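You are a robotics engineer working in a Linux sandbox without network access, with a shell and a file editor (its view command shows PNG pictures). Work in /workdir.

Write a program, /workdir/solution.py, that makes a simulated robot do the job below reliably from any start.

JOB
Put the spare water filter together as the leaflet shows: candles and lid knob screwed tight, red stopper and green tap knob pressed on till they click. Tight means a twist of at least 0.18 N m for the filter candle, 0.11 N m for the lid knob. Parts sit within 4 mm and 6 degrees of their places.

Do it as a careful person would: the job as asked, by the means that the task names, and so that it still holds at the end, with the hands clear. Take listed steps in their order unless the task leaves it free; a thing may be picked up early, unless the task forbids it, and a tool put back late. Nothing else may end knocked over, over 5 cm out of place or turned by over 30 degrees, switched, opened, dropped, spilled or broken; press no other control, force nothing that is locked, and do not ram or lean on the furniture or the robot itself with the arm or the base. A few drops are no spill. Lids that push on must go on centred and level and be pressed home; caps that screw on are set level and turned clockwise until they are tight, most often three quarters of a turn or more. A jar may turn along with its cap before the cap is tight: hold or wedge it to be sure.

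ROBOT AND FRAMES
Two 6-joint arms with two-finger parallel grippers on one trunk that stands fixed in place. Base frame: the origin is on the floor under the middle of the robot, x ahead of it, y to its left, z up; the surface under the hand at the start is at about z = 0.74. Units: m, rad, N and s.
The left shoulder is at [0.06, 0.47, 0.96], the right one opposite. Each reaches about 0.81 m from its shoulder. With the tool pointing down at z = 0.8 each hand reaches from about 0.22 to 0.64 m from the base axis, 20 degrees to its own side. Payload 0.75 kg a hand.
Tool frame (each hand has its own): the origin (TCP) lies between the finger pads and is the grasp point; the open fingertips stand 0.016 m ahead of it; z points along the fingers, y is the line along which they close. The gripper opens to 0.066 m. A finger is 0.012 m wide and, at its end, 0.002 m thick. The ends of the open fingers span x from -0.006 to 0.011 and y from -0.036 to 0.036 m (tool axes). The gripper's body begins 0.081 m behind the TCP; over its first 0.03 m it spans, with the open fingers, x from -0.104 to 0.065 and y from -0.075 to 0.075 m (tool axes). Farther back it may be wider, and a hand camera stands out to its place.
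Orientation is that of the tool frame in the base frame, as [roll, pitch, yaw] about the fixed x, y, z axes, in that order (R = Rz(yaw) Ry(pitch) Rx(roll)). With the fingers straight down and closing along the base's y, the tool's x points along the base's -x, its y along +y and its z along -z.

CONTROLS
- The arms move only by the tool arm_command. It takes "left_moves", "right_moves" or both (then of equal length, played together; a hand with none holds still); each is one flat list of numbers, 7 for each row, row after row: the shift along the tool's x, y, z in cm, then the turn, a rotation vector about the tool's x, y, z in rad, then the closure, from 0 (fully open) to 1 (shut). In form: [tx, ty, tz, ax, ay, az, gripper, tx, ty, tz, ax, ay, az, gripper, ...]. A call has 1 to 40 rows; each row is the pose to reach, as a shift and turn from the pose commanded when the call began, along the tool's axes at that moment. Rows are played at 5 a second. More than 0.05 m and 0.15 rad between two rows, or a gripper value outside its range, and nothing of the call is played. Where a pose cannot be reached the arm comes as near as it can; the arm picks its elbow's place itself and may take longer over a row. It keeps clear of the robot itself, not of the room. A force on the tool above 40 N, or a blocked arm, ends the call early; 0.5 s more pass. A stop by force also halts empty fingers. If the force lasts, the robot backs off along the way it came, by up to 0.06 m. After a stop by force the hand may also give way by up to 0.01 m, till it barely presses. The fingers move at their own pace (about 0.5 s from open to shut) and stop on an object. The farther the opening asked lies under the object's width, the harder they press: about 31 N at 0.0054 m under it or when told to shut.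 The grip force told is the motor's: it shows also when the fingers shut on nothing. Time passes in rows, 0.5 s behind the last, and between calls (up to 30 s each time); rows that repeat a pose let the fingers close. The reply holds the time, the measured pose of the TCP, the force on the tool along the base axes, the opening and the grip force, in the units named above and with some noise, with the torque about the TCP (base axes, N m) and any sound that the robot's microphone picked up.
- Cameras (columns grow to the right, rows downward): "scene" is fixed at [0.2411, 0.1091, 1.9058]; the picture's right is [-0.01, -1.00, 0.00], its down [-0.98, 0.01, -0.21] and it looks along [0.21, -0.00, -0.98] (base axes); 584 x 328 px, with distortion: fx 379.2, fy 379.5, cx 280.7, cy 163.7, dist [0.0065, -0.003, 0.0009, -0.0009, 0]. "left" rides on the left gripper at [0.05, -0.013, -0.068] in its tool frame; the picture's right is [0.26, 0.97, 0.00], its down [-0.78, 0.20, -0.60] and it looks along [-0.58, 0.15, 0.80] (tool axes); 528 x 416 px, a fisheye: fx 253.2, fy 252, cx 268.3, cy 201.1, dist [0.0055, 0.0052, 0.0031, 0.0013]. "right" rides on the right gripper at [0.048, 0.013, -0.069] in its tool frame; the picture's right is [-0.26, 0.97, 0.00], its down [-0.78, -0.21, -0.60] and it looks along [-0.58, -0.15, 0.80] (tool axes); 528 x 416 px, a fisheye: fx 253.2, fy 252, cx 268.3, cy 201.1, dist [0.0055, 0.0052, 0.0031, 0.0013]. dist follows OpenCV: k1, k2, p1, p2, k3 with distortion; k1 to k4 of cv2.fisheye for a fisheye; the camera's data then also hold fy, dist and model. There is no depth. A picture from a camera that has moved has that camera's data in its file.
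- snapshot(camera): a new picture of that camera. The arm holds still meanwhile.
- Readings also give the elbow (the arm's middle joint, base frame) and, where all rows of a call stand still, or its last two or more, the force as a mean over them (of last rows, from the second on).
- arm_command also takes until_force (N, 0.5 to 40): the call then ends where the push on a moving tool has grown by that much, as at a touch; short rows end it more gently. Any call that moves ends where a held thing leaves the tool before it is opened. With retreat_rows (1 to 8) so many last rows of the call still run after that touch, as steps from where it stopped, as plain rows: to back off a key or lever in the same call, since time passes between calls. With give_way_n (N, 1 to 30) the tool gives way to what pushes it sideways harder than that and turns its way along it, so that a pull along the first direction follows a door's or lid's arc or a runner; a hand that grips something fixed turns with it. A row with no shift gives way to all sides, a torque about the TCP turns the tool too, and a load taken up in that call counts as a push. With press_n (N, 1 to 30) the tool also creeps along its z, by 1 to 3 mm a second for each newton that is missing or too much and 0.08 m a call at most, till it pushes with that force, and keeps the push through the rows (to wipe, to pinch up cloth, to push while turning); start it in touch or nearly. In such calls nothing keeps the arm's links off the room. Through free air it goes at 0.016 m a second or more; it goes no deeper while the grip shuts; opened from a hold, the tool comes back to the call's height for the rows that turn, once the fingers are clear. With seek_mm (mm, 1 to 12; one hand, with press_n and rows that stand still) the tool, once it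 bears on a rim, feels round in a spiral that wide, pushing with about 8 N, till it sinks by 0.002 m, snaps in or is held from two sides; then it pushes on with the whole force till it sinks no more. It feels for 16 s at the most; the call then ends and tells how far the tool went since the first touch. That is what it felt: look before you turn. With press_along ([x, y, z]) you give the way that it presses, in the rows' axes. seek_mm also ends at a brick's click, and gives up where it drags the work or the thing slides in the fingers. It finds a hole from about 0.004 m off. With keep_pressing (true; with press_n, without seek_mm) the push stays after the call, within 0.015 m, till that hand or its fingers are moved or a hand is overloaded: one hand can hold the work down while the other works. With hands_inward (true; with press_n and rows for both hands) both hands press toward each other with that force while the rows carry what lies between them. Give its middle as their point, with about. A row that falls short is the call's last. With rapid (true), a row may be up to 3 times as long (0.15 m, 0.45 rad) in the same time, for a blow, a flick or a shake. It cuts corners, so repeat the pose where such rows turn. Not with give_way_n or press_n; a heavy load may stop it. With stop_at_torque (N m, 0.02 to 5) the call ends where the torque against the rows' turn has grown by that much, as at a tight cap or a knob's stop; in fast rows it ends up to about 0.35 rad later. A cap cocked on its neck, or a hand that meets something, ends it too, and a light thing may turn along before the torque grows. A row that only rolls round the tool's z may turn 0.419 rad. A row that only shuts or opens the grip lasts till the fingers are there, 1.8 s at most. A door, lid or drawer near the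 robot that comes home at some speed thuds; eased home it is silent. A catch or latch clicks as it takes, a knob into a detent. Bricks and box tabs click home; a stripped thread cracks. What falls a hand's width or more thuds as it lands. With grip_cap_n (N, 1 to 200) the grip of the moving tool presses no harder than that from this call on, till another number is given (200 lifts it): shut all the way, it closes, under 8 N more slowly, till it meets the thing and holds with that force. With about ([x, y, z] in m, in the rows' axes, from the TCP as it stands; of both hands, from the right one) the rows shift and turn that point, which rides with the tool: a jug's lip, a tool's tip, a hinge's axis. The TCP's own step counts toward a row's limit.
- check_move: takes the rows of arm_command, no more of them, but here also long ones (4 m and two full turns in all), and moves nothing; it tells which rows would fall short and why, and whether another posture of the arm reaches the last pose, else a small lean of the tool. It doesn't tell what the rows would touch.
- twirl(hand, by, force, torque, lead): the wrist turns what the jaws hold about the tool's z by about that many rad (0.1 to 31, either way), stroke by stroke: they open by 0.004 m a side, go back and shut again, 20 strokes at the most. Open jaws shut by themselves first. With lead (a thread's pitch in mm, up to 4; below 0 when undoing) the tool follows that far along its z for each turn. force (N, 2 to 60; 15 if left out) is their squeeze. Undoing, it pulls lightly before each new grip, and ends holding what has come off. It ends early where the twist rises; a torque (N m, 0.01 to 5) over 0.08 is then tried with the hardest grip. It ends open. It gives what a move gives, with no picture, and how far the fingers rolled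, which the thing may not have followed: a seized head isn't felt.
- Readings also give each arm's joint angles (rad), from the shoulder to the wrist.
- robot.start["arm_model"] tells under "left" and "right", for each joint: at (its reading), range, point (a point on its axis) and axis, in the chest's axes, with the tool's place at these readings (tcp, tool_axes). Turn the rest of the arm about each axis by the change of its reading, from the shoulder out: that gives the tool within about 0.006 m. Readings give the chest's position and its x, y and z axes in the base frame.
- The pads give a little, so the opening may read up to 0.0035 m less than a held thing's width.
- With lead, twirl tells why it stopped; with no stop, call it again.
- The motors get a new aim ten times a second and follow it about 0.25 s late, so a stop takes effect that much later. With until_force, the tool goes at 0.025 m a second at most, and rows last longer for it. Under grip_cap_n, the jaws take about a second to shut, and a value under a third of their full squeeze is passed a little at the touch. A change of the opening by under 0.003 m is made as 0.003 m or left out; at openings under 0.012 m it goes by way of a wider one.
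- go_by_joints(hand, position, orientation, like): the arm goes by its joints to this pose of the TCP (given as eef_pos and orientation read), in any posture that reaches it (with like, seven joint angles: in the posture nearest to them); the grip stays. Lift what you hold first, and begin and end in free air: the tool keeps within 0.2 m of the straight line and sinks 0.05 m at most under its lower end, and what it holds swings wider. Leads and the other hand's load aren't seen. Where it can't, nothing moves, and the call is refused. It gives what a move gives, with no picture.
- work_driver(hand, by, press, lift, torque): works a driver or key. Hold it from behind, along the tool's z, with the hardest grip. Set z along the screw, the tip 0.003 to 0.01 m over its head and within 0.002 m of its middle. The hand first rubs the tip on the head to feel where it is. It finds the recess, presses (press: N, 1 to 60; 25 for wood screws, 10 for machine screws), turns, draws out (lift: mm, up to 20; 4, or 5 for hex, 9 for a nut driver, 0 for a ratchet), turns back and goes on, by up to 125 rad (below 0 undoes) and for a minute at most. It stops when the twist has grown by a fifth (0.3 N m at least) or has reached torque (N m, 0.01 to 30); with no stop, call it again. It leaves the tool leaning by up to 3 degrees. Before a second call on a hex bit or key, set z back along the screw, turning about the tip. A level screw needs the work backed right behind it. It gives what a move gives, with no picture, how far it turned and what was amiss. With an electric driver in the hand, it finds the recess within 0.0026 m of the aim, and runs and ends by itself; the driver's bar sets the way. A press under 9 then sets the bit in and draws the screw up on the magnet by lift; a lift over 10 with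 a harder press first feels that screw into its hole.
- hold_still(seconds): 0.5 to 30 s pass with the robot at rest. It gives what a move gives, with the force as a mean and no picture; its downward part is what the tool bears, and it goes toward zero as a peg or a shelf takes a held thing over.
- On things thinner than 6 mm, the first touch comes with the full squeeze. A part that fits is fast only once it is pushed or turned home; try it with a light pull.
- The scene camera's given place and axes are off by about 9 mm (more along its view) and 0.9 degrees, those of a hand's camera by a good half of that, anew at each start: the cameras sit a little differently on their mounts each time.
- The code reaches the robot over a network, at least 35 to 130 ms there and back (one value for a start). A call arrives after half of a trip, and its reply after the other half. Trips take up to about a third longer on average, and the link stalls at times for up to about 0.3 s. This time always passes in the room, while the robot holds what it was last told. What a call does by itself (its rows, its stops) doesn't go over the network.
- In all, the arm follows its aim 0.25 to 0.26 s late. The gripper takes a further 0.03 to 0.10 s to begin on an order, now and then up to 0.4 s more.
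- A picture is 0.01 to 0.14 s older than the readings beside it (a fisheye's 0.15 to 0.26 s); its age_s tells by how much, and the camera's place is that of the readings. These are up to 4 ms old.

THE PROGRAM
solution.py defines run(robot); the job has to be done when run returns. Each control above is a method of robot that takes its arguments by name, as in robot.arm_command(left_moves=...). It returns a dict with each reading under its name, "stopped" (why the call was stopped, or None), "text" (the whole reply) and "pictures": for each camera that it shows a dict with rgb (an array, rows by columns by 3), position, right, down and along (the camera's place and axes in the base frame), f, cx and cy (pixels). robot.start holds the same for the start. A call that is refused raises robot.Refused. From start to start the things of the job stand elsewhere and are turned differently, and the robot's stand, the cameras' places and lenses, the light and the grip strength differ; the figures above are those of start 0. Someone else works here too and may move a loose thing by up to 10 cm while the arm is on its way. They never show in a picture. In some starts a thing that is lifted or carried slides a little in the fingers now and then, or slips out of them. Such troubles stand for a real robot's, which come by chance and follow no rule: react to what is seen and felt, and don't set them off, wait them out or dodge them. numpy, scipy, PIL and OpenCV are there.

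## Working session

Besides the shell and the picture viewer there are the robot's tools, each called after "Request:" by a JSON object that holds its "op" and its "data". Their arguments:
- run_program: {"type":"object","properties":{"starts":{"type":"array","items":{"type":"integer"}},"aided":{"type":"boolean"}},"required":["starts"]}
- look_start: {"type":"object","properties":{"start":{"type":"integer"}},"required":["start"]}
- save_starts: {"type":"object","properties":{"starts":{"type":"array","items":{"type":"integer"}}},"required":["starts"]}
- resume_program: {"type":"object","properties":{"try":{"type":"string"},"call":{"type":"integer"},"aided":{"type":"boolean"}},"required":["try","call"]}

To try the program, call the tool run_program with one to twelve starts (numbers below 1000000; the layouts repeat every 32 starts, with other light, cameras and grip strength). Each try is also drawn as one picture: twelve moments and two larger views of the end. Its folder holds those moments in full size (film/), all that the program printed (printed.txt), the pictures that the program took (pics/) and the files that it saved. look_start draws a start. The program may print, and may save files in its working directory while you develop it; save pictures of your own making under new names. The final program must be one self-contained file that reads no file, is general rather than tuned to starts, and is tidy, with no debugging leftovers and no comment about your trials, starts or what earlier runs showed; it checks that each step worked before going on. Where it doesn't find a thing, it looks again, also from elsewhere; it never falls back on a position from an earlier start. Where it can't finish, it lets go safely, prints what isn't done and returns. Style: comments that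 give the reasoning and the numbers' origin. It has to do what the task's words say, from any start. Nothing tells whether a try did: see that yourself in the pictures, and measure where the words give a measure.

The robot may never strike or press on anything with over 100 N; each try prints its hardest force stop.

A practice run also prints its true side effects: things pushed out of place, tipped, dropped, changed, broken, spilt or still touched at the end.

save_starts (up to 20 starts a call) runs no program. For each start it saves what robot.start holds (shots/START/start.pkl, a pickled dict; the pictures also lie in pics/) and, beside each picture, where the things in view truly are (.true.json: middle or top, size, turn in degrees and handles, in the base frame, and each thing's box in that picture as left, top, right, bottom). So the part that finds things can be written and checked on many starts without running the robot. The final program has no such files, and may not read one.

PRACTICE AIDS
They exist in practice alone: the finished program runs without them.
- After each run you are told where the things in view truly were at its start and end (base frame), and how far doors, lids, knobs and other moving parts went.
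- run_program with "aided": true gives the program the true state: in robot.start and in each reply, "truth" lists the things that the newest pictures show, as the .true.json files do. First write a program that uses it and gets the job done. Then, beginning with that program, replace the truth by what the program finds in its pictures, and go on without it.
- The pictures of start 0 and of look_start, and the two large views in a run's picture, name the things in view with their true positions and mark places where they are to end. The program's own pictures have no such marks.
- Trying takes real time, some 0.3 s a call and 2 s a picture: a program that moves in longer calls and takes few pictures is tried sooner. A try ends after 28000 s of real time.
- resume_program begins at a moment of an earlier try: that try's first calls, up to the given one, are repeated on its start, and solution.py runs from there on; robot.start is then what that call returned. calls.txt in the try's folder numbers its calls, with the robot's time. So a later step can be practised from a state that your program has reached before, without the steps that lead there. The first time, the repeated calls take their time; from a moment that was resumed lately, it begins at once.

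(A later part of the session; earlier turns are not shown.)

```bash
mkdir -p /workdir/src; cd /workdir; cat > src/a_geometry.py <<'E'
import re

import cv2
import numpy as np
from scipy.optimize import least_squares
from scipy.spatial.transform import Rotation

MM = 0.001
DEG = np.pi / 180
UP = np.array([0.0, 0.0, 1.0])


class Trouble(Exception):
    """A step that could not be done; the message says which and why."""


# ----------------------------------------------------------------------------
# Rigid motions. Poses are 4x4 matrices; leading axes hold batches of them.
# ----------------------------------------------------------------------------

def shift(x=0.0, y=0.0, z=0.0):
    place = np.stack(np.broadcast_arrays(x, y, z), -1)
    T = np.tile(np.eye(4), place.shape[:-1] + (1, 1))
    T[..., :3, 3] = place
    return T


def spin(axis, angle):
    """A turn about the axis 'x', 'y' or 'z'."""
    angle = np.asarray(angle, float)
    i, j = {"x": (1, 2), "y": (2, 0), "z": (0, 1)}[axis]
    T = np.tile(np.eye(4), angle.shape + (1, 1))
    T[..., i, i] = T[..., j, j] = np.cos(angle)
    T[..., j, i] = np.sin(angle)
    T[..., i, j] = -np.sin(angle)
    return T


def pose(place, axes):
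    T = np.eye(4)
    T[:3, :3], T[:3, 3] = axes, place
    return T


def inv(T):
    U = np.array(T, float)
    U[..., :3, :3] = np.swapaxes(T[..., :3, :3], -1, -2)
    U[..., :3, 3] = -np.einsum("...ji,...j->...i", T[..., :3, :3], T[..., :3, 3])
    return U


def apply(T, points):
    points = np.asarray(points, float)
    if points.ndim == 1:
        return T[..., :3, :3] @ points + T[..., :3, 3]
    return points @ np.swapaxes(T[..., :3, :3], -1, -2) + T[..., None, :3, 3]


def twist(x):
    """The pose for six numbers: a shift, then a rotation vector."""
    return pose(x[:3], cv2.Rodrigues(np.array(x[3:6], float))[0])


def untwist(T):
    return np.r_[T[:3, 3], Rotation.from_matrix(T[:3, :3]).as_rotvec()]


def norm(v):
    return np.linalg.norm(v, axis=-1)


def unit(v):
    return v / (norm(v)[..., None] + 1e-12)


def wrap(angle):
    return (angle + np.pi) % (2 * np.pi) - np.pi


def angle_between(a, b):
    return np.arctan2(norm(np.cross(a, b)), np.sum(a * b, -1))


def turn_onto(a, b):
    """The smallest turn that takes direction a to direction b."""
    return twist(np.r_[0, 0, 0, unit(np.cross(a, b)) * angle_between(a, b)])


def millimetres(*rows):
    return np.array(rows, float) * MM
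E
cat > src/b_arm.py <<'E'


# ----------------------------------------------------------------------------
# The arms
# ----------------------------------------------------------------------------

# Link lengths, and the angle by which the upper arm's dog-leg sets the elbow off, as in robot.start["arm_model"].
UPPER_ARM, FOREARM, HAND, DOG_LEG = 0.3059, 0.3, 0.1997, 0.1974
SHOULDER = {"left": np.array([0.06, 0.47, 0.96]), "right": np.array([0.06, -0.47, 0.96])}
# Waist, shoulder, elbow, forearm roll, wrist pitch, wrist roll. These ranges lie inside the robot's own: they keep the
# elbow and the wrist from straightening (singular), and the hand from folding onto the forearm.
JOINT_LOW = np.array([-1.2, -1.5, 0.40, -2.2, 0.25, -2.9])
JOINT_HIGH = np.array([2.0, 1.15, 2.75, 2.2, 1.95, 2.9])
FULL_OPENING = 0.066
# Friction lets each joint rest this far (rad) to either side of its aim; refined as the arm moves.
DEAD_BAND = np.array([2.5, 10.0, 7.0, 4.0, 5.0, 4.0]) * 1e-3
# How far the fingertips move for one rad of each joint, roughly (m).
LEVER = np.array([0.5, 0.5, 0.38, 0.2, 0.22, 0.08])


class Link:
    """The robot and its newest readings."""

    def __init__(self, robot):
        self.robot = robot
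        self.reply = robot.start
        self.sounds = []

    def call(self, control, **arguments):
        reply = getattr(self.robot, control)(**arguments)
        if "left_eef_pos" in reply:
            self.reply = reply
        self.sounds += re.findall(r"click|crack|thud", reply["text"])
        return reply


class Arm:
    """One arm, addressed in true poses.

    The joints read off by constant angles and the shoulder stands a little off its place, so the true pose of the
    tool is base * (ideal arm at reading + offsets). Both, and the camera's mount, are found by calibrate().
    """

    def __init__(self, link, side):
        self.link, self.side = link, side
        self.sign = 1 if side == "right" else -1
        self.shoulder = SHOULDER[side]
        self.offsets, self.base = np.zeros(6), np.eye(4)
        self.band = DEAD_BAND.copy()
        self.sag = np.zeros(6)
        self.heading = np.zeros(6)
        self.lag = np.zeros(6)
        self.aim = self.q
        self.aim_known = False
        self.closure = 1 - self.width / FULL_OPENING
        self.held = None

    # Kinematics

    def chain(self, q):
        """The frames after each joint of the ideal arm; the last is the tool's."""
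        q = np.asarray(q, float)
        waist = shift(*self.shoulder) @ spin("z", self.sign * q[..., 0])
        upper = waist @ spin("y", q[..., 1] + DOG_LEG)
        elbow = upper @ shift(z=UPPER_ARM) @ spin("y", q[..., 2] - DOG_LEG)
        roll = elbow @ shift(z=FOREARM) @ spin("z", self.sign * q[..., 3])
        wrist = roll @ spin("y", q[..., 4])
        return waist, upper, elbow, roll, wrist, wrist @ spin("z", self.sign * q[..., 5]) @ shift(z=HAND)

    def ideal_ik(self, T):
        """Joint angles of the ideal arm with the elbow up; NaN beyond its reach."""
        wrist = T[..., :3, 3] - HAND * T[..., :3, 2] - self.shoulder
        d = norm(wrist)
        waist = np.arctan2(wrist[..., 1], wrist[..., 0])
        line = np.arctan2(norm(wrist[..., :2]), wrist[..., 2])
        with np.errstate(invalid="ignore"):
            upper = line - np.arccos((UPPER_ARM**2 + d * d - FOREARM**2) / (2 * UPPER_ARM * d))
            fore = line + np.arccos((FOREARM**2 + d * d - UPPER_ARM**2) / (2 * FOREARM * d))
        M = spin("y", -fore) @ spin("z", -waist) @ T
        return np.stack([self.sign * waist, upper - DOG_LEG, fore - upper + DOG_LEG,
                         self.sign * np.arctan2(M[..., 1, 2], M[..., 0, 2]),
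                         np.arctan2(norm(M[..., :2, 2]), M[..., 2, 2]),
                         self.sign * np.arctan2(M[..., 2, 1], -M[..., 2, 0])], -1)

    def fk(self, q):
        return self.base @ self.chain(q + self.offsets)[-1]

    def ik(self, T):
        return self.ideal_ik(inv(self.base) @ T) - self.offsets

    def strain(self, q):
        """How awkward a posture is: 0 well inside the joints' ranges, infinite outside them."""
        room = np.minimum(q - JOINT_LOW, JOINT_HIGH - q)
        cost = (np.clip(1 - room / [0.2, 0.2, 0.3, 0.9, 0.4, 0.4], 0, 1) ** 2).sum(-1)
        return np.where((room >= 0).all(-1), cost, np.inf)

    # Readings

    def reading(self, name):
        return self.link.reply[f"{self.side}_{name}"]

    @property
    def q(self):
        return np.delete(np.array(self.reading("joint angles"), float), 2)

    @property
    def tool(self):
        return self.fk(self.q)

    @property
    def width(self):
        return self.reading("grip_width")

    # Motion

    def rows(self, aims, closures):
        """Rows for arm_command that lead through these joint aims."""
        steps = inv(self.chain(self.aim)[-1]) @ self.chain(aims)[-1]
        turns = Rotation.from_matrix(steps[:, :3, :3]).as_rotvec()
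        return np.c_[steps[:, :3, 3] * 100, turns, np.broadcast_to(closures, len(aims))].ravel().tolist()

    def play(self, aims, closures=None, **options):
        """One arm_command. Returns why it was stopped, or None."""
        closures = np.atleast_1d(self.closure if closures is None else closures)
        before = self.q
        reply = self.link.call("arm_command", **{f"{self.side}_moves": self.rows(aims, closures)}, **options)
        self.closure = float(closures[-1])
        if reply["stopped"] or "press_n" in options:
            self.lose_aim()
        else:
            self.learn_friction(before, np.array(aims))
        return reply["stopped"]

    def lose_aim(self):
        """After a stop or a press the robot has chosen the commanded pose itself; it is near the reading."""
        self.aim, self.aim_known = self.q, False
        self.heading, self.lag, self.sag = np.zeros((3, 6))

    def regain_aim(self):
        """In free air: name an absolute pose, so that the commanded pose is known again."""
        if not self.aim_known:
            q = self.q
            T = self.chain(q)[-1]
            self.link.call("go_by_joints", hand=self.side, position=T[:3, 3].tolist(),
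                           orientation=Rotation.from_matrix(T[:3, :3]).as_euler("xyz").tolist(),
                           like=np.insert(q, 2, 0).tolist())
            self.lose_aim()
            self.aim, self.aim_known = q, True

    def learn_friction(self, before, aims):
        """A joint that has just moved trails its aim by sag + heading * band; a reversal shows the band."""
        lag = aims[-1] - self.q
        travel = self.q - before
        moved = abs(travel) > 1.5e-3
        heading = np.where(moved, np.sign(travel), self.heading)
        nearby = abs(travel).max() < 0.06
        reversal = moved & (heading * self.heading < 0) & nearby
        seen = np.clip((lag - self.lag) * heading / 2, 0.4 * DEAD_BAND, 2 * DEAD_BAND)
        self.band = np.where(reversal, (self.band + seen) / 2, self.band)
        self.sag = np.where(moved, lag - heading * self.band, np.clip(self.sag, lag - self.band, lag + self.band))
        self.lag = np.where(moved, lag, self.lag)
        self.heading, self.aim = heading, aims[-1]

    def follow(self, path, speed=0.04, **options):
        """Play a line through joint aims, easing in and out; speed is in m a row."""
        path = np.vstack([self.aim, path])
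        fine = np.vstack([np.linspace(a, b, 24, endpoint=False) for a, b in zip(path, path[1:])] + [path[-1]])
        T = self.chain(fine)[-1]
        cosine = (np.einsum("nij,nij->n", T[1:, :3, :3], T[:-1, :3, :3]) - 1) / 2
        effort = np.maximum(norm(np.diff(T[:, :3, 3], axis=0)) / speed,
                            np.arccos(np.clip(cosine, -1, 1)) / min(0.12, 5 * speed))
        length = np.r_[0, np.cumsum(effort + 1e-9)]
        pace = np.ones(int(np.ceil(length[-1])))
        if len(pace) > 2:
            pace = np.r_[0.3, 0.7, pace[2:], 0.7, 0.3]
        marks = np.cumsum(pace) / pace.sum() * length[-1]
        aims = np.stack([np.interp(marks, length, column) for column in fine.T], 1)
        # 20 rows of 0.12 rad keep a call's rotation vectors clear of their wrap at pi.
        for start in range(0, len(aims), 20):
            stopped = self.play(aims[start:start + 20], **options)
            if stopped:
                return stopped
        return None

    def glide(self, T, speed=0.02, **options):
        """Move the tool along a straight line to T, each joint aimed ahead by its friction."""
        start = self.tool
        step = untwist(inv(start) @ T)
        count = int(norm(step[:3]) / 0.015 + norm(step[3:]) / 0.1) + 1
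        line = self.ik(np.array([start @ twist(step * (k + 1) / count) for k in range(count)]))
        if not np.isfinite(line).all():
            raise Trouble(f"a straight move leaves the {self.side} arm's reach")
        line[:, 5] = np.unwrap(np.r_[self.q[5], line[:, 5]])[1:]
        travel = np.diff(np.vstack([self.q, line]), axis=0)
        matters = abs(line - self.q) * LEVER > 0.2 * MM
        aims = np.where(matters, line + self.sag + np.sign(travel) * self.band, line + self.aim - self.q)
        return self.follow(aims, speed, **options)

    def settle(self, T, tolerance=0.5 * MM, tries=6):
        """Glide to T until the readings agree; a turn counts by what it does 0.1 m from the TCP."""
        for _ in range(tries):
            miss = untwist(inv(T) @ self.tool)
            if max(norm(miss[:3]), 0.1 * norm(miss[3:])) < tolerance:
                return
            if self.glide(T):
                return

    def grip(self, opening, **options):
        closure = float(np.clip(1 - opening / FULL_OPENING, 0, 1))
        self.play(np.array([self.aim] * 2), closure, **options)
E
cat > exp/dev.py <<'E'


# ---- development helpers
import pickle
np.set_printoptions(precision=4, suppress=True, linewidth=170)
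CAL = {8: {'right': ([0.3, 0, 0.3, -1.5, 2.1, -0.1], [8.5, 0.8, 1.5, -2.2, -0.2, 1.5]), 'left': ([0.9, -0.1, 0.2, -3.2, -1.3, 1.9], [-1.9, -1.8, 0.6, 1.2, 3.7, -3.6])}}
def set_cal(arm, s):
    o, b = CAL[s][arm.side]; arm.offsets = np.radians(o); arm.base = shift(*arm.shoulder) @ twist(np.array(b) * MM) @ shift(*-arm.shoulder)
def down(p, yaw=0., tilt=0.): return shift(*p) @ spin('z', yaw) @ spin('y', np.pi - tilt)
def tr(link, name): return [t for t in link.reply['truth'] if t['name'] == name]
def brief(link, name): return [(t['centre'], t['yaw'], t['tilt']) for t in tr(link, name)]
def extra(reply):
    return ' | '.join(l for l in reply['text'].split('\n') if not re.match(r'(left_|right_|chest|time|truth|right joints|left joints)', l))[:400]
E
cat > exp/e5.py <<'E'
def run(robot):
    link = Link(robot); R = Arm(link, 'right'); L = Arm(link, 'left'); set_cal(R, 8); set_cal(L, 8)
    for a in (L, R): a.regain_aim(); print(extra(link.reply))
    L.follow([L.ik(down([0.3, 0.5, 1.05]))])
    rng = np.random.default_rng(0); log = []
    for k in range(8):
        T = down([rng.uniform(.3, .45), rng.uniform(-.4, -.15), rng.uniform(.92, 1.0)], rng.uniform(-1, 2), rng.uniform(0, .5))
        if not np.isfinite(R.strain(R.ik(T))): continue
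        R.follow([R.ik(T)])
        for U in (T, shift(z=-0.02) @ T, shift(0.002, 0.001, -0.022) @ T):
            s = ''
            for i in range(5):
                R.glide(U); m = untwist(inv(U) @ R.tool); s += f' {norm(m[:3])/MM:.1f}/{norm(m[3:])/MM:.0f}'; log.append((R.ik(U), R.aim, R.q))
            print(k, s, 'band', (R.band / MM).round(1), 'sag', (R.sag / MM).round(1))
    for c in (0.25, 0.5, 0.75, 0.9, 1): R.grip(FULL_OPENING * (1 - c)); print(c, R.width, R.reading('finger_force'))
    T = down([0.28, -0.25, 0.80], 0.7); R.follow([R.ik(shift(z=0.1) @ T)]); R.settle(T)
    for z in (0.765, 0.76, 0.757, 0.754, 0.75, 0.745, 0.735, 0.72, 0.70):
        T[2, 3] = z; R.follow([R.ik(T)], 0.01); R.play(np.array([R.aim] * 3)); print('z', z, R.tool[:3, 3], R.reading('wrist_force'), R.reading('torque'), ((R.aim - R.q) / MM).round(1), extra(link.reply))
    T[2, 3] = 0.77; R.follow([R.ik(T)], 0.01); R.settle(T)
    for f in (3, 10, 20):
        R.play(np.array([R.aim] * 10), press_n=f); print('press', f, link.reply['time'], R.tool[:3, 3], R.reading('wrist_force'), extra(link.reply))
        R.play(np.array([R.aim] * 3)); print('  after', R.tool[:3, 3], R.reading('wrist_force'))
        R.glide(shift(z=0.02) @ R.tool); print('  up', R.tool[:3, 3]); R.regain_aim(); print('  regain', R.tool[:3, 3]); R.settle(T)
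    R.glide(shift(z=-0.05) @ T, until_force=4); print('until', R.tool[:3, 3], R.reading('wrist_force'), extra(link.reply))
    R.glide(shift(z=0.03) @ R.tool); R.regain_aim(); R.glide(shift(z=0.15) @ T); R.grip(0.03)
    c = np.array([0.535, -0.123, 0.86]); goal = np.array([0.40, -0.02, 0.86]); u = unit(goal - c)
    az = np.arctan2(u[1], u[0]); u = np.array([-1., 0.3, 0]); u = unit(u); az = np.arctan2(u[1], u[0]); p = c + 0.075 * u
    T = down(p - [0, 0, 0.02], az - np.pi / 2); print(R.ik(T))
    R.follow([R.ik(shift(z=0.06) @ T)]); R.settle(shift(z=0.05) @ T); R.settle(T); R.grip(0); print(R.width, brief(link, 'filter crock'))
    for k in range(1, 9):
        R.follow([R.ik(shift(*(u * 0.02 * k)) @ T)], 0.01); print(k, R.tool[:3, 3] - T[:3, 3], R.width, R.reading('wrist_force'), brief(link, 'filter crock'))
    R.follow([R.q], 0.01); R.grip(0.03); R.glide(shift(z=0.08) @ R.tool); print(brief(link, 'filter crock'))
    pickle.dump(log, open('log.pkl', 'wb'))
E
cat src/a_geometry.py src/b_arm.py exp/dev.py exp/e5.py > solution.py; python3 -c "import solution"
```

```text
(no output)
```

Request:
{"op": "run_program", "data": {"starts": [8], "aided": true}}

```text
start 8: the program ran to its end; ended at 228 s after 219 calls; force stops 5, the hardest at 51 N; side effects: none; picture: runs/008_start8/film.png
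truly, at the start (base frame, m): filter crock middle [0.509, -0.121, 0.8], turned -94.0 degrees; mineral cartridge middle [0.535, 0.242, 0.778], turned -12.0 degrees; filter collar middle [0.503, 0.108, 0.75], turned -90.0 degrees; upper chamber middle [0.526, -0.309, 0.787], turned 3.0 degrees; filter lid middle [0.32, 0.092, 0.762], turned 87.0 degrees; candle seal middle [0.53, -0.534, 0.745], turned 127.0 degrees; candle seal middle [0.537, -0.438, 0.745], turned -96.0 degrees; tap knob middle [0.357, -0.072, 0.75], turned -53.0 degrees; blanking stopper middle [0.263, -0.562, 0.749], turned 63.0 degrees; lid knob middle [0.425, 0.329, 0.751], turned -36.0 degrees; filter candle middle [0.407, -0.45, 0.757], turned 154.0 degrees; filter candle middle [0.347, -0.257, 0.757], turned 69.0 degrees; candle holder middle [0.32, -0.435, 0.748], turned -90.0 degrees; water filter leaflet middle [0.709, 0.201, 0.873], turned -87.0 degrees; mug middle [0.77, -0.52, 0.787], turned 110.0 degrees
truly, at the end (base frame, m): filter crock middle [0.39, -0.101, 0.8], turned -100.0 degrees; mineral cartridge middle [0.535, 0.242, 0.778], turned -12.0 degrees; filter collar middle [0.503, 0.108, 0.75], turned -90.0 degrees; upper chamber middle [0.526, -0.309, 0.787], turned 3.0 degrees; filter lid middle [0.32, 0.092, 0.762], turned 87.0 degrees; candle seal middle [0.53, -0.534, 0.745], turned 127.0 degrees; candle seal middle [0.537, -0.438, 0.745], turned -96.0 degrees; tap knob middle [0.338, -0.061, 0.75], turned -53.0 degrees; blanking stopper middle [0.263, -0.562, 0.749], turned 63.0 degrees; lid knob middle [0.425, 0.329, 0.751], turned -36.0 degrees; filter candle middle [0.407, -0.45, 0.757], turned 154.0 degrees; filter candle middle [0.347, -0.257, 0.757], turned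 69.0 degrees; candle holder middle [0.32, -0.435, 0.748], turned -90.0 degrees
 0.7558] [-6.9, -6.9, 33.5] [-0.18, 0.18, 0.04] [  0.6  20.7  -3.4   1.9 -24.   -1.2] 
z 0.745 [ 0.2783 -0.2507  0.7564] [-1.6, -0.6, 0.5] [0.02, -0.05, -0.02] [2. 0. 0. 0. 0. 0.] stops so far: 1, the hardest at 51 N
z 0.735 [ 0.278  -0.251   0.7564] [-0.6, -0.6, 1.4] [0.03, -0.05, -0.02] [0. 0. 0. 0. 0. 0.] stops so far: 2, the hardest at 51 N
z 0.72 [ 0.278  -0.251   0.7564] [-1.4, -1.1, 1.0] [0.05, -0.03, -0.03] [0. 0. 0. 0. 0. 0.] stops so far: 3, the hardest at 51 N
z 0.7 [ 0.2784 -0.2506  0.7567] [-0.8, -1.5, 2.6] [0.06, -0.04, -0.01] [ 0.  0.  0.  0. -2.  0.] stops so far: 4, the hardest at 51 N
press 3 165.0 [ 0.282  -0.2475  0.7659] [0.0, 0.6, 1.1] stops so far: 4, the hardest at 51 N
  after [ 0.2817 -0.2478  0.7653] [0.4, 0.0, 1.2]
  up [ 0.2819 -0.2487  0.7841]
  regain [ 0.2807 -0.2497  0.7823]
press 10 172.1 [ 0.2831 -0.2466  0.7562] [-3.7, -1.7, 7.5] stops so far: 4, the hardest at 51 N
  after [ 0.2831 -0.2466  0.7562] [-1.7, -2.7, 3.0]
  up [ 0.2842 -0.2457  0.7745]
  regain [ 0.2833 -0.2462  0.7735]
press 20 181.7 [ 0.2825 -0.2469  0.757 ] [-2.1, -0.7, 4.3] stops so far: 5, the hardest at 51 N | stopped in row 7 (right hand): the force on the tool passed its limit at 44 N (the readings are from after the stop); the commanded pose is now the measured one
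  after [ 0.2825 -0.2469  0.757 ] [-2.3, -0.8, 2.2]
  up [ 0.2816 -0.2482  0.7744]
  regain [ 0.2808 -0.2487  0.7729]
until [ 0.2812 -0.2495  0.7564] [-1.7, 0.4, 2.7] stops so far: 5, the hardest at 51 N | stopped in row 3 (right hand): the force on the tool changed by as much as was asked; the commanded pose now lies on the row's line, as far along as the tool got
[ 0.7431  0.7809  1.096   0.028   1.2215 -0.5283]
0.0059 [([0.509, -0.12, 0.8], -95.0, 0)]
1 [-0.0033 -0.001  -0.0016] 0.0059 [13.5, 7.2, 6.6] [([0.504, -0.125, 0.8], -97.0, 0)]
2 [-0.0139 -0.0042 -0.0019] 0.0059 [14.9, 4.7, 6.9] [([0.493, -0.129, 0.8], -98.0, 1)]
3 [-0.0281 -0.0035 -0.0018] 0.0059 [14.8, 2.6, 7.3] [([0.478, -0.13, 0.801], -100.0, 1)]
4 [-0.0459  0.0013 -0.0023] 0.0059 [13.3, 1.3, 7.1] [([0.46, -0.126, 0.801], -100.0, 1)]
5 [-0.0618  0.0058 -0.0028] 0.0059 [12.8, 0.2, 6.4] [([0.445, -0.121, 0.801], -100.0, 1)]
6 [-0.0812  0.0134 -0.0016] 0.0059 [12.3, -2.1, 8.4] [([0.425, -0.115, 0.801], -101.0, 1)]
7 [-0.1029  0.0215 -0.0022] 0.0059 [9.9, -0.9, 7.8] [([0.403, -0.107, 0.801], -101.0, 1)]
8 [-0.1175  0.027  -0.0019] 0.0059 [12.5, -1.1, 7.0] [([0.389, -0.101, 0.801], -101.0, 1)]
[([0.39, -0.101, 0.8], -100.0, 0)]
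```

```bash
cd /workdir; cut -c1-260 runs/008_start8/printed.txt | head -42
```

```text
0  0.3/7 2.0/12 2.8/6 2.0/5 1.6/9 band [2.5 8.5 7.5 3.5 3.  3.5] sag [ -1.7 -19.2  -3.6  -3.9   0.6   3.4]
0  2.7/7 1.5/6 0.9/7 0.2/3 1.9/7 band [1.7 9.1 6.7 1.9 2.8 1.9] sag [  0.4 -15.  -21.6  -5.8   4.2   4.7]
0  6.3/16 2.8/8 0.9/7 0.8/10 0.8/5 band [ 1.1 10.7  6.4  2.5  2.3  2.3] sag [ -0.1 -16.4  -3.4  -1.6  -3.9   1.2]
1  0.9/3 0.3/4 1.0/8 0.8/6 1.5/6 band [1.1 9.3 4.7 1.7 2.  1.8] sag [ -0.1 -13.8 -10.3  -1.2  -3.6   4.2]
1  2.4/9 1.6/5 1.6/6 1.0/4 0.2/4 band [1.1 9.7 4.9 3.1 2.  1.6] sag [ -1.4 -14.9  -9.1   0.9  -0.5   0.9]
1  0.9/3 0.7/4 1.7/9 0.5/2 1.7/5 band [ 1.1 10.5  4.9  3.5  2.5  2.4] sag [  1.  -13.2  -7.1   0.7  -5.8   2. ]
2  1.5/5 1.4/7 1.5/7 1.7/10 1.6/7 band [1.1 9.9 5.1 2.8 2.9 1.8] sag [  1.1 -11.8 -10.1  -4.    2.1   4.8]
2  1.5/8 0.7/7 0.8/3 0.9/2 1.5/8 band [1.4 9.8 5.1 2.8 2.1 1.6] sag [  0.1 -13.2  -5.8  -4.1   4.1   4.6]
2  2.0/7 1.5/7 1.1/3 0.5/2 0.5/1 band [1.6 8.8 6.1 1.9 2.  1.8] sag [ -1.2 -16.2  -2.5  -4.7   0.3   0.5]
3  1.1/8 1.0/4 1.0/3 0.7/4 0.6/3 band [1.6 9.8 6.4 2.2 2.  1.7] sag [ -1.3 -14.8  -6.5  -3.6  -1.2   1.5]
3  0.9/5 0.6/3 1.2/7 0.5/2 0.8/1 band [1.6 9.9 6.4 2.5 2.4 2.5] sag [ -2.9 -14.   -8.1  -0.7   0.8  -1.3]
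3  0.7/6 1.7/6 0.6/4 1.3/7 0.7/4 band [1.9 8.9 6.1 1.7 2.7 1.8] sag [ -1.4 -18.6  -5.   -1.9  -0.9   1.3]
4  1.2/7 1.8/9 1.1/7 1.9/8 0.5/8 band [2.2 8.1 5.6 2.1 2.2 3.2] sag [ 1.6 -6.3 -7.1  1.2 -3.5  2. ]
4  2.0/5 2.0/12 2.0/9 4.7/9 4.1/13 band [1.3 7.  6.3 2.1 2.6 2. ] sag [-0.2 -5.9 -2.6 -1.4 -4.7  8.6]
4  1.7/14 0.4/6 1.1/6 0.9/8 0.6/2 band [1.5 6.5 6.3 2.  2.3 1.6] sag [ -1.4 -10.6  -3.6   0.   -4.1  -1.6]
5  1.3/6 1.3/3 1.7/11 1.5/4 1.7/7 band [1.6 8.9 5.8 2.  2.6 2.4] sag [  0.5 -16.   -4.    0.8  -2.2   0.7]
5  1.5/2 0.6/2 1.1/4 1.1/3 0.6/3 band [2.  9.6 6.5 2.8 2.5 4.1] sag [  1.1 -14.2  -5.5   0.6  -5.8   5.4]
5  1.0/9 2.1/11 8.1/16 3.6/10 1.1/5 band [2.  9.2 6.5 1.9 2.  1.8] sag [  1.5 -11.   -6.4  -1.2  -4.3   1.8]
6  1.2/6 1.5/13 0.9/7 4.0/5 3.0/7 band [2.  9.7 7.  1.7 3.8 1.6] sag [ -0.1 -14.6  -2.8   5.5  -9.4  -3.6]
6  1.3/10 2.0/7 1.1/11 1.2/9 0.7/3 band [ 2.  10.4  7.1  2.1  3.   3.8] sag [ -0.1 -10.4  -7.4  -2.7  -2.1   8.5]
6  1.6/11 0.8/6 1.4/11 1.3/12 1.1/4 band [ 1.5 10.   6.7  2.1  2.8  2.1] sag [  0.9 -12.3  -8.5   3.3   0.5   2.4]
7  0.8/7 1.1/8 1.1/6 1.1/5 0.9/3 band [1.7 9.3 6.2 1.7 2.1 1.7] sag [ 0.4 -8.  -5.8  1.7  0.8 -0.3]
7  1.0/7 1.2/1 1.2/3 0.6/3 1.0/3 band [1.8 9.  6.4 1.6 2.1 1.7] sag [ 0.3 -8.  -7.5  3.4 -0.7 -7.2]
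7  1.1/7 0.6/4 0.3/1 0.3/3 1.5/6 band [1.3 9.3 6.8 1.6 2.3 1.9] sag [-2.6 -8.4 -7.1  3.  -2.8 -3.1]
0.25 0.0502 0.0
0.5 0.033 0.2
0.75 0.0172 0.1
0.9 0.0059 0.0
1 0.0 24.6
z 0.765 [ 0.2791 -0.2514  0.7637] [-0.5, -0.2, 1.5] [0.06, -0.04, 0.0] [ 0.5 -2.9 -2.6  1.5  0.8 -2.9] 
z 0.76 [ 0.2785 -0.252   0.7589] [-0.2, -0.4, 1.2] [-0.04, 0.07, -0.01] [ 0.5 -2.5 -2.6  1.6 -3.6 -3. ] 
z 0.757 [ 0.2781 -0.2516  0.7564] [-0.1, -0.3, 1.0] [-0.05, 0.07, 0.03] [-1.4 -0.6 -2.7  1.7 -5.4 -3.1] 
z 0.754 [ 0.2788 -0.2517  0.7564] [-2.5, -3.8, 19.0] [-0.11, 0.12, 0.02] [  0.6   9.4  -3.    1.8 -13.1  -3.1] 
z 0.75 [ 0.2788 -0.2517  0.7558] [-6.9, -6.9, 33.5] [-0.18, 0.18, 0.04] [  0.6  20.7  -3.4   1.9 -24.   -1.2] 
z 0.745 [ 0.2783 -0.2507  0.7564] [-1.6, -0.6, 0.5] [0.02, -0.05, -0.02] [2. 0. 0. 0. 0. 0.] stops so far: 1, the hardest at 51 N
z 0.735 [ 0.278  -0.251   0.7564] [-0.6, -0.6, 1.4] [0.03, -0.05, -0.02] [0. 0. 0. 0. 0. 0.] stops so far: 2, the hardest at 51 N
z 0.72 [ 0.278  -0.251   0.7564] [-1.4, -1.1, 1.0] [0.05, -0.03, -0.03] [0. 0. 0. 0. 0. 0.] stops so far: 3, the hardest at 51 N
z 0.7 [ 0.2784 -0.2506  0.7567] [-0.8, -1.5, 2.6] [0.06, -0.04, -0.01] [ 0.  0.  0.  0. -2.  0.] stops so far: 4, the hardest at 51 N
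press 3 165.0 [ 0.282  -0.2475  0.7659] [0.0, 0.6, 1.1] stops so far: 4, the hardest at 51 N
  after [ 0.2817 -0.2478  0.7653] [0.4, 0.0, 1.2]
```

```bash
cd /workdir; python3 - <<'E'
s=open('src/b_arm.py').read()
s=s.replace('''        return np.delete(np.array(self.reading("joint angles"), float), 2)
''','''        """The joint readings, taken from the pose reading, which is the less noisy of the two."""
        axes = Rotation.from_euler("xyz", self.reading("orientation")).as_matrix()
        q = self.ideal_ik(pose(self.reading("eef_pos"), axes))
        coarse = np.delete(np.array(self.reading("joint angles"), float), 2)
        return q if abs(q - coarse).max() < 0.03 else coarse
''')
open('src/b_arm.py','w').write(s)
E
cat > exp/e6.py <<'E'
def run(robot):
    link = Link(robot); R = Arm(link, 'right'); R.regain_aim()
    rng = np.random.default_rng(0); log = []
    def rec(tag): log.append((tag, link.reply['time'], R.aim.copy(), R.q, np.delete(np.array(R.reading('joint angles')), 2)))
    for p, yaw in (([0.40, -0.12, 0.95], 0.7), ([0.35, -0.40, 0.90], 0.)):
        q0 = R.ik(down(p, yaw)); R.follow([q0]); rec('go')
        for i in range(4): R.play(np.array([q0])); rec('rest')
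        for d in list(range(0, 30, 3)) + list(range(30, -30, -3)) + list(range(-30, 1, 3)):
            R.play(np.array([q0 + d * 1e-3])); rec('ramp')
        for i in range(25):
            R.play(np.array([q0 + rng.normal(size=6) * 0.012])); rec('rand')
            if i % 2: R.play(np.array([R.aim] * 3)); rec('rest')
        for i in range(10):
            a = q0 + rng.normal(size=6) * 0.012
            R.play(np.array([a + DEAD_BAND * 2.5 * (-1) ** (k // 2) * (1 - (k // 2) / 6) for k in range(14)])); rec('dither')
    pickle.dump(log, open('log.pkl', 'wb'))
E
cat src/a_geometry.py src/b_arm.py exp/dev.py exp/e6.py > solution.py; python3 -c "import solution"
```

```text
(no output)
```

Request:
{"op": "run_program", "data": {"starts": [8]}}

```text
start 8: the program ran to its end; ended at 213 s after 187 calls; force stops 0; side effects: none; picture: runs/009_start8/film.png
truly, at the start (base frame, m): filter crock middle [0.509, -0.121, 0.8], turned -94.0 degrees; mineral cartridge middle [0.535, 0.242, 0.778], turned -12.0 degrees; filter collar middle [0.503, 0.108, 0.75], turned -90.0 degrees; upper chamber middle [0.526, -0.309, 0.787], turned 3.0 degrees; filter lid middle [0.32, 0.092, 0.762], turned 87.0 degrees; candle seal middle [0.53, -0.534, 0.745], turned 127.0 degrees; candle seal middle [0.537, -0.438, 0.745], turned -96.0 degrees; tap knob middle [0.357, -0.072, 0.75], turned -53.0 degrees; blanking stopper middle [0.263, -0.562, 0.749], turned 63.0 degrees; lid knob middle [0.425, 0.329, 0.751], turned -36.0 degrees; filter candle middle [0.407, -0.45, 0.757], turned 154.0 degrees; filter candle middle [0.347, -0.257, 0.757], turned 69.0 degrees; candle holder middle [0.32, -0.435, 0.748], turned -90.0 degrees; water filter leaflet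 middle [0.709, 0.201, 0.873], turned -87.0 degrees; mug middle [0.77, -0.52, 0.787], turned 110.0 degrees
truly, at the end (base frame, m): filter crock middle [0.509, -0.121, 0.8], turned -94.0 degrees; mineral cartridge middle [0.535, 0.242, 0.778], turned -12.0 degrees; filter collar middle [0.503, 0.108, 0.75], turned -90.0 degrees; upper chamber middle [0.526, -0.309, 0.787], turned 3.0 degrees; filter lid middle [0.32, 0.092, 0.762], turned 87.0 degrees; candle seal middle [0.53, -0.534, 0.745], turned 127.0 degrees; candle seal middle [0.537, -0.438, 0.745], turned -96.0 degrees; tap knob middle [0.357, -0.072, 0.75], turned -53.0 degrees; blanking stopper middle [0.263, -0.562, 0.749], turned 63.0 degrees; lid knob middle [0.425, 0.329, 0.751], turned -36.0 degrees; filter candle middle [0.407, -0.45, 0.757], turned 154.0 degrees; filter candle middle [0.347, -0.257, 0.757], turned 69.0 degrees; candle holder middle [0.32, -0.435, 0.748], turned -90.0 degrees; water filter leaflet middle [0.709, 0.201, 0.873], turned -87.0 degrees
```

```bash
cd /workdir
python3 - <<'E'
import pickle,numpy as np
np.set_printoptions(precision=1,suppress=True,linewidth=170)
L=pickle.load(open('runs/009_start8/log.pkl','rb')); q0=L[0][2]
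for tag,t,a,q,c in L[:92]:
    if tag=='ramp' and round((a-q0)[0]*1000)%6: continue
    print(tag[:4],round(t),' '.join('%3.0f'%x for x in (a-q0)*1000),'|',' '.join('%5.1f'%x for x in (q-q0)*1000),'| lag',' '.join('%5.1f'%x for x in (a-q)*1000))
E
```

```text
go 3   0   0   0   0   0   0 |  -2.4   7.5  14.9   0.8   1.6   0.8 | lag   2.4  -7.5 -14.9  -0.8  -1.6  -0.8
rest 4   0   0   0   0   0   0 |  -2.3   8.8  12.8   0.8   2.5   1.0 | lag   2.3  -8.8 -12.8  -0.8  -2.5  -1.0
rest 4   0   0   0   0   0   0 |  -2.3   9.2  11.7   0.8   3.1   1.0 | lag   2.3  -9.2 -11.7  -0.8  -3.1  -1.0
rest 5   0   0   0   0   0   0 |  -2.2   9.0  12.0   0.7   2.0   1.0 | lag   2.2  -9.0 -12.0  -0.7  -2.0  -1.0
rest 6   0   0   0   0   0   0 |  -2.5   8.6  13.1   0.7   1.4   0.7 | lag   2.5  -8.6 -13.1  -0.7  -1.4  -0.7
ramp 7   0   0   0   0   0   0 |  -2.5   9.1  12.3   0.7   1.7   0.7 | lag   2.5  -9.1 -12.3  -0.7  -1.7  -0.7
ramp 8   6   6   6   6   6   6 |   1.8  12.0  11.5   4.4   2.2   4.5 | lag   4.2  -6.0  -5.5   1.6   3.8   1.5
ramp 10  12  12  12  12  12  12 |  10.1  21.5  13.6   9.2  13.2  12.0 | lag   1.9  -9.5  -1.6   2.8  -1.2   0.0
ramp 12  18  18  18  18  18  18 |  13.2  22.4  20.9  17.6  13.0  15.8 | lag   4.8  -4.4  -2.9   0.4   5.0   2.2
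ramp 13  24  24  24  24  24  24 |  23.2  30.1  28.8  21.5  23.1  25.2 | lag   0.8  -6.1  -4.8   2.5   0.9  -1.2
ramp 15  30  30  30  30  30  30 |  29.2  33.6  31.0  26.1  26.8  28.6 | lag   0.8  -3.6  -1.0   3.9   3.2   1.4
ramp 16  24  24  24  24  24  24 |  27.1  36.3  32.1  25.8  30.2  26.4 | lag  -3.1 -12.3  -8.1  -1.8  -6.2  -2.4
ramp 18  18  18  18  18  18  18 |  20.5  36.1  28.7  21.9  24.3  20.4 | lag  -2.5 -18.1 -10.7  -3.9  -6.3  -2.4
ramp 19  12  12  12  12  12  12 |  15.7  35.3  26.0  13.4  17.8  18.8 | lag  -3.7 -23.3 -14.0  -1.4  -5.8  -6.8
ramp 21   6   6   6   6   6   6 |   9.8  34.6  12.2   7.0  11.9   6.9 | lag  -3.8 -28.6  -6.2  -1.0  -5.9  -0.9
ramp 23   0   0   0   0   0   0 |   3.4  33.3   9.5   1.2   4.4   0.6 | lag  -3.4 -33.3  -9.5  -1.2  -4.4  -0.6
ramp 24  -6  -6  -6  -6  -6  -6 |  -1.3  30.8   3.5  -5.3   1.4  -5.1 | lag  -4.7 -36.8  -9.5  -0.7  -7.4  -0.9
ramp 26 -12 -12 -12 -12 -12 -12 |  -7.7  24.2  -2.8  -9.4  -5.5 -11.7 | lag  -4.3 -36.2  -9.2  -2.6  -6.5  -0.3
ramp 28 -18 -18 -18 -18 -18 -18 | -16.8  15.8 -11.9 -15.5 -11.7 -17.7 | lag  -1.2 -33.8  -6.1  -2.5  -6.3  -0.3
ramp 29 -24 -24 -24 -24 -24 -24 | -20.5   9.8 -16.2 -23.0 -20.0 -21.9 | lag  -3.5 -33.8  -7.8  -1.0  -4.0  -2.1
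ramp 31 -30 -30 -30 -30 -30 -30 | -28.3   5.4 -25.0 -23.9 -22.9 -27.6 | lag  -1.7 -35.4  -5.0  -6.1  -7.1  -2.4
ramp 32 -24 -24 -24 -24 -24 -24 | -27.4   5.1 -25.5 -26.0 -21.9 -26.2 | lag   3.4 -29.1   1.5   2.0  -2.1   2.2
ramp 34 -18 -18 -18 -18 -18 -18 | -21.6   5.2 -15.6 -20.2 -19.1 -19.5 | lag   3.6 -23.2  -2.4   2.2   1.1   1.5
ramp 35 -12 -12 -12 -12 -12 -12 | -13.8   4.5 -11.4 -15.3  -9.9 -12.8 | lag   1.8 -16.5  -0.6   3.3  -2.1   0.8
ramp 37  -6  -6  -6  -6  -6  -6 |  -9.3   4.5  -8.1  -9.3  -2.6  -9.4 | lag   3.3 -10.5   2.1   3.3  -3.4   3.4
ramp 38   0   0   0   0   0   0 |  -0.7   5.8  -0.7  -5.0   2.5  -3.5 | lag   0.7  -5.8   0.7   5.0  -2.5   3.5
rand 39   2  -2   8   1  -6   4 |  -0.2   5.8   6.0  -2.7  -2.5  -1.3 | lag   1.7  -7.4   1.7   4.0  -3.9   5.7
rand 40  16  11  -8 -15  -7   0 |  12.2  17.8   2.1 -10.1  -2.8   0.3 | lag   3.4  -6.5 -10.5  -5.1  -4.7   0.2
rest 41  16  11  -8 -15  -7   0 |  12.9  18.7   0.3 -12.1  -1.7   1.2 | lag   2.8  -7.3  -8.8  -3.1  -5.8  -0.7
rand 42 -28  -3 -15  -9  -7  -4 | -28.4  16.8  -9.9 -12.0   1.2  -2.1 | lag   0.5 -19.5  -5.0   3.2  -7.8  -1.7
rand 43   5  13  -2  16  -8   4 |   3.1  19.1  -4.2  15.3  -1.4   1.0 | lag   1.9  -6.6   2.6   1.1  -6.6   3.2
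rest 44   5  13  -2  16  -8   4 |   3.4  18.8  -2.6  15.3  -2.7   1.3 | lag   1.6  -6.3   1.1   1.1  -5.3   3.0
rand 45  11   1  -9 -11  -5   3 |   6.1  18.1  -1.4  -6.0   0.0   1.4 | lag   4.8 -17.0  -7.5  -5.0  -5.5   1.2
rand 46 -12  -3  -2   6   3   4 |  -9.3  17.9   2.4   2.9   1.6   2.6 | lag  -2.8 -20.4  -4.3   3.6   1.0   1.6
rest 47 -12  -3  -2   6   3   4 | -11.1  17.8   2.2   6.0   2.5   2.3 | lag  -1.0 -20.3  -4.1   0.5   0.0   2.0
rand 48  -8  -2   9  18 -15  18 |  -8.9  18.4   6.9  11.0  -7.5  20.6 | lag   1.1 -20.0   2.5   6.9  -7.6  -2.4
rand 48  16   9   3  -4  17  24 |  14.0  19.1   6.0  -0.2  19.3  21.4 | lag   2.1  -9.7  -2.8  -3.5  -1.8   2.2
rest 49  16   9   3  -4  17  24 |  13.6  19.2   6.1  -1.3  19.2  19.1 | lag   2.5  -9.8  -2.9  -2.4  -1.7   4.4
rand 50  22  16   4 -14  -0   8 |  17.7  21.3   5.8 -11.7   9.4  14.9 | lag   3.9  -5.5  -1.5  -2.8  -9.5  -7.0
rand 51 -15   5   5   8 -14  -8 | -13.4  19.2  10.2   3.0 -15.7  -1.5 | lag  -2.1 -14.5  -5.1   5.3   1.4  -6.4
rest 52 -15   5   5   8 -14  -8 | -13.5  20.7   7.8   3.2 -12.7  -1.6 | lag  -2.0 -15.9  -2.6   5.1  -1.5  -6.3
rand 53  -5 -14  21  -6   4  -3 |  -9.3  19.9  16.0   0.1   2.3  -2.0 | lag   4.0 -33.9   4.9  -6.1   1.6  -1.1
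rand 54  19  16   8 -26   1   8 |  16.7  20.7  16.2 -20.7   5.4   4.3 | lag   2.3  -4.9  -8.6  -5.8  -4.8   3.9
rest 55  19  16   8 -26   1   8 |  17.1  21.9  15.3 -22.7   5.3   5.0 | lag   2.0  -6.0  -7.7  -3.8  -4.7   3.3
rand 56  12  -7  22 -16  -8  11 |  14.2  21.1  15.8 -16.8   3.1   5.2 | lag  -2.1 -28.5   6.1   1.0 -11.0   6.0
rand 57   1  24   2  -8  -5 -13 |   0.3  30.4   9.0  -8.3   1.4 -14.1 | lag   0.3  -6.4  -6.7   0.7  -6.0   1.0
rest 58   1  24   2  -8  -5 -13 |   0.4  31.2   7.7  -8.3   2.0 -13.9 | lag   0.2  -7.2  -5.4   0.7  -6.5   0.9
rand 59 -15   8   7  16  -9  20 | -13.1  31.4   8.0  10.6   1.6  16.5 | lag  -2.2 -23.9  -1.0   4.9 -10.7   3.8
rand 60  -3  19  -5  -9   3  12 |  -8.0  31.9   3.4  -4.1   5.4  12.0 | lag   4.6 -13.0  -8.6  -4.7  -2.4   0.4
rest 61  -3  19  -5  -9   3  12 |  -6.3  31.2   3.6  -6.5   4.2  10.0 | lag   2.9 -12.3  -8.8  -2.3  -1.2   2.4
rand 62   2  -7 -16 -17   6  12 |  -3.3  29.0  -7.5 -11.2  11.0  12.8 | lag   5.2 -36.0  -8.6  -5.6  -4.9  -0.9
rand 62  -2 -13  10 -15  -9   7 |  -2.6  18.0   6.0 -15.5  -1.2   8.4 | lag   0.6 -30.9   4.5   0.1  -7.3  -0.9
rest 64  -2 -13  10 -15  -9   7 |  -2.6  18.7   6.2 -15.3  -0.2   8.2 | lag   0.7 -31.6   4.3  -0.1  -8.4  -0.8
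rand 65 -27   5  -7   1  -1   2 | -24.3  17.6   2.6  -4.1   4.4   4.7 | lag  -2.7 -12.9  -9.6   5.4  -5.3  -2.3
rand 65   8  -9  17   9  10  14 |  10.4  18.5  14.4   4.9  11.8  16.9 | lag  -2.0 -27.6   2.7   3.8  -1.7  -2.9
rest 66   8  -9  17   9  10  14 |  10.0  17.2  17.9   9.0   9.1  17.9 | lag  -1.7 -26.3  -0.9  -0.3   1.0  -4.0
rand 67   9  10   1 -17  -2  -9 |   9.6  18.4  12.8 -14.2   7.3  -3.8 | lag  -0.2  -8.2 -11.9  -2.9  -8.9  -5.4
rand 68 -17   3  -7 -12 -13   3 | -14.9  16.2   5.2 -15.9  -0.8   0.1 | lag  -2.2 -13.1 -12.1   3.5 -11.7   3.1
rest 69 -17   3  -7 -12 -13   3 | -14.4  16.8   2.8 -16.1  -1.0   0.6 | lag  -2.7 -13.7  -9.7   3.7 -11.5   2.6
rand 70   4  16  -0  13  17  14 |   3.5  18.8   0.1   8.9  17.3  12.6 | lag   0.8  -2.9  -0.3   3.6  -0.5   1.2
rand 71 -28  15   4   5   4   5 | -31.8  19.3   4.6   8.9   8.4  -1.9 | lag   3.5  -4.6  -0.5  -3.9  -3.9   6.5
rest 72 -28  15   4   5   4   5 | -31.8  20.9   3.7   9.1   9.7  -1.8 | lag   3.4  -6.1   0.4  -4.1  -5.2   6.4
rand 73   4  -4 -23  -1 -10  13 |   4.1  19.7 -10.0   0.3  -1.7  13.5 | lag  -0.3 -24.1 -12.8  -1.6  -8.0  -0.5
dith 76  -3   1 -10  -6  -0 -18 |  -3.5  22.8  -3.5  -4.9   2.2 -14.4 | lag   0.1 -21.8  -6.7  -1.3  -2.3  -3.4
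dith 80   4  -1 -14 -29   6  -4 |   4.0  16.1 -14.9 -26.9  11.3  -5.5 | lag  -0.4 -17.4   0.7  -1.9  -5.1   1.9
dith 83  -6  -3  22  -1   1 -18 |  -5.4  15.0  26.3  -1.7   4.0 -13.8 | lag  -1.0 -17.9  -4.5   1.1  -2.9  -4.1
dith 87  20  11  13   1  11   4 |  19.7  27.6  20.5   2.3  18.1   3.6 | lag   0.0 -16.6  -7.7  -1.7  -7.1   0.9
dith 90   7  -2 -18  12 -23  -3 |   5.7  13.7 -11.7  13.2 -19.3  -5.3 | lag   1.6 -15.5  -6.0  -0.8  -3.9   2.4
dith 93  -2 -13   7  -2  -5   6 |  -1.4   8.6  10.3  -0.7  -0.7   7.1 | lag  -1.1 -21.1  -2.9  -1.7  -4.6  -0.9
dith 97  -6  17   4  -6 -23 -16 |  -5.4  35.7   9.5  -4.1 -13.7 -18.3 | lag  -0.3 -19.0  -5.2  -1.6  -9.6   2.6
dith 100  13  -1  -3  20 -15  -7 |  12.4  15.9  -1.8  20.3 -10.9  -8.7 | lag   0.6 -16.5  -1.6  -0.6  -4.5   1.6
dith 104  -6   7  -8  -7 -19   9 |  -5.5  25.4  -1.5  -5.9 -16.3   6.0 | lag  -0.2 -18.3  -6.5  -1.4  -3.0   2.8
```

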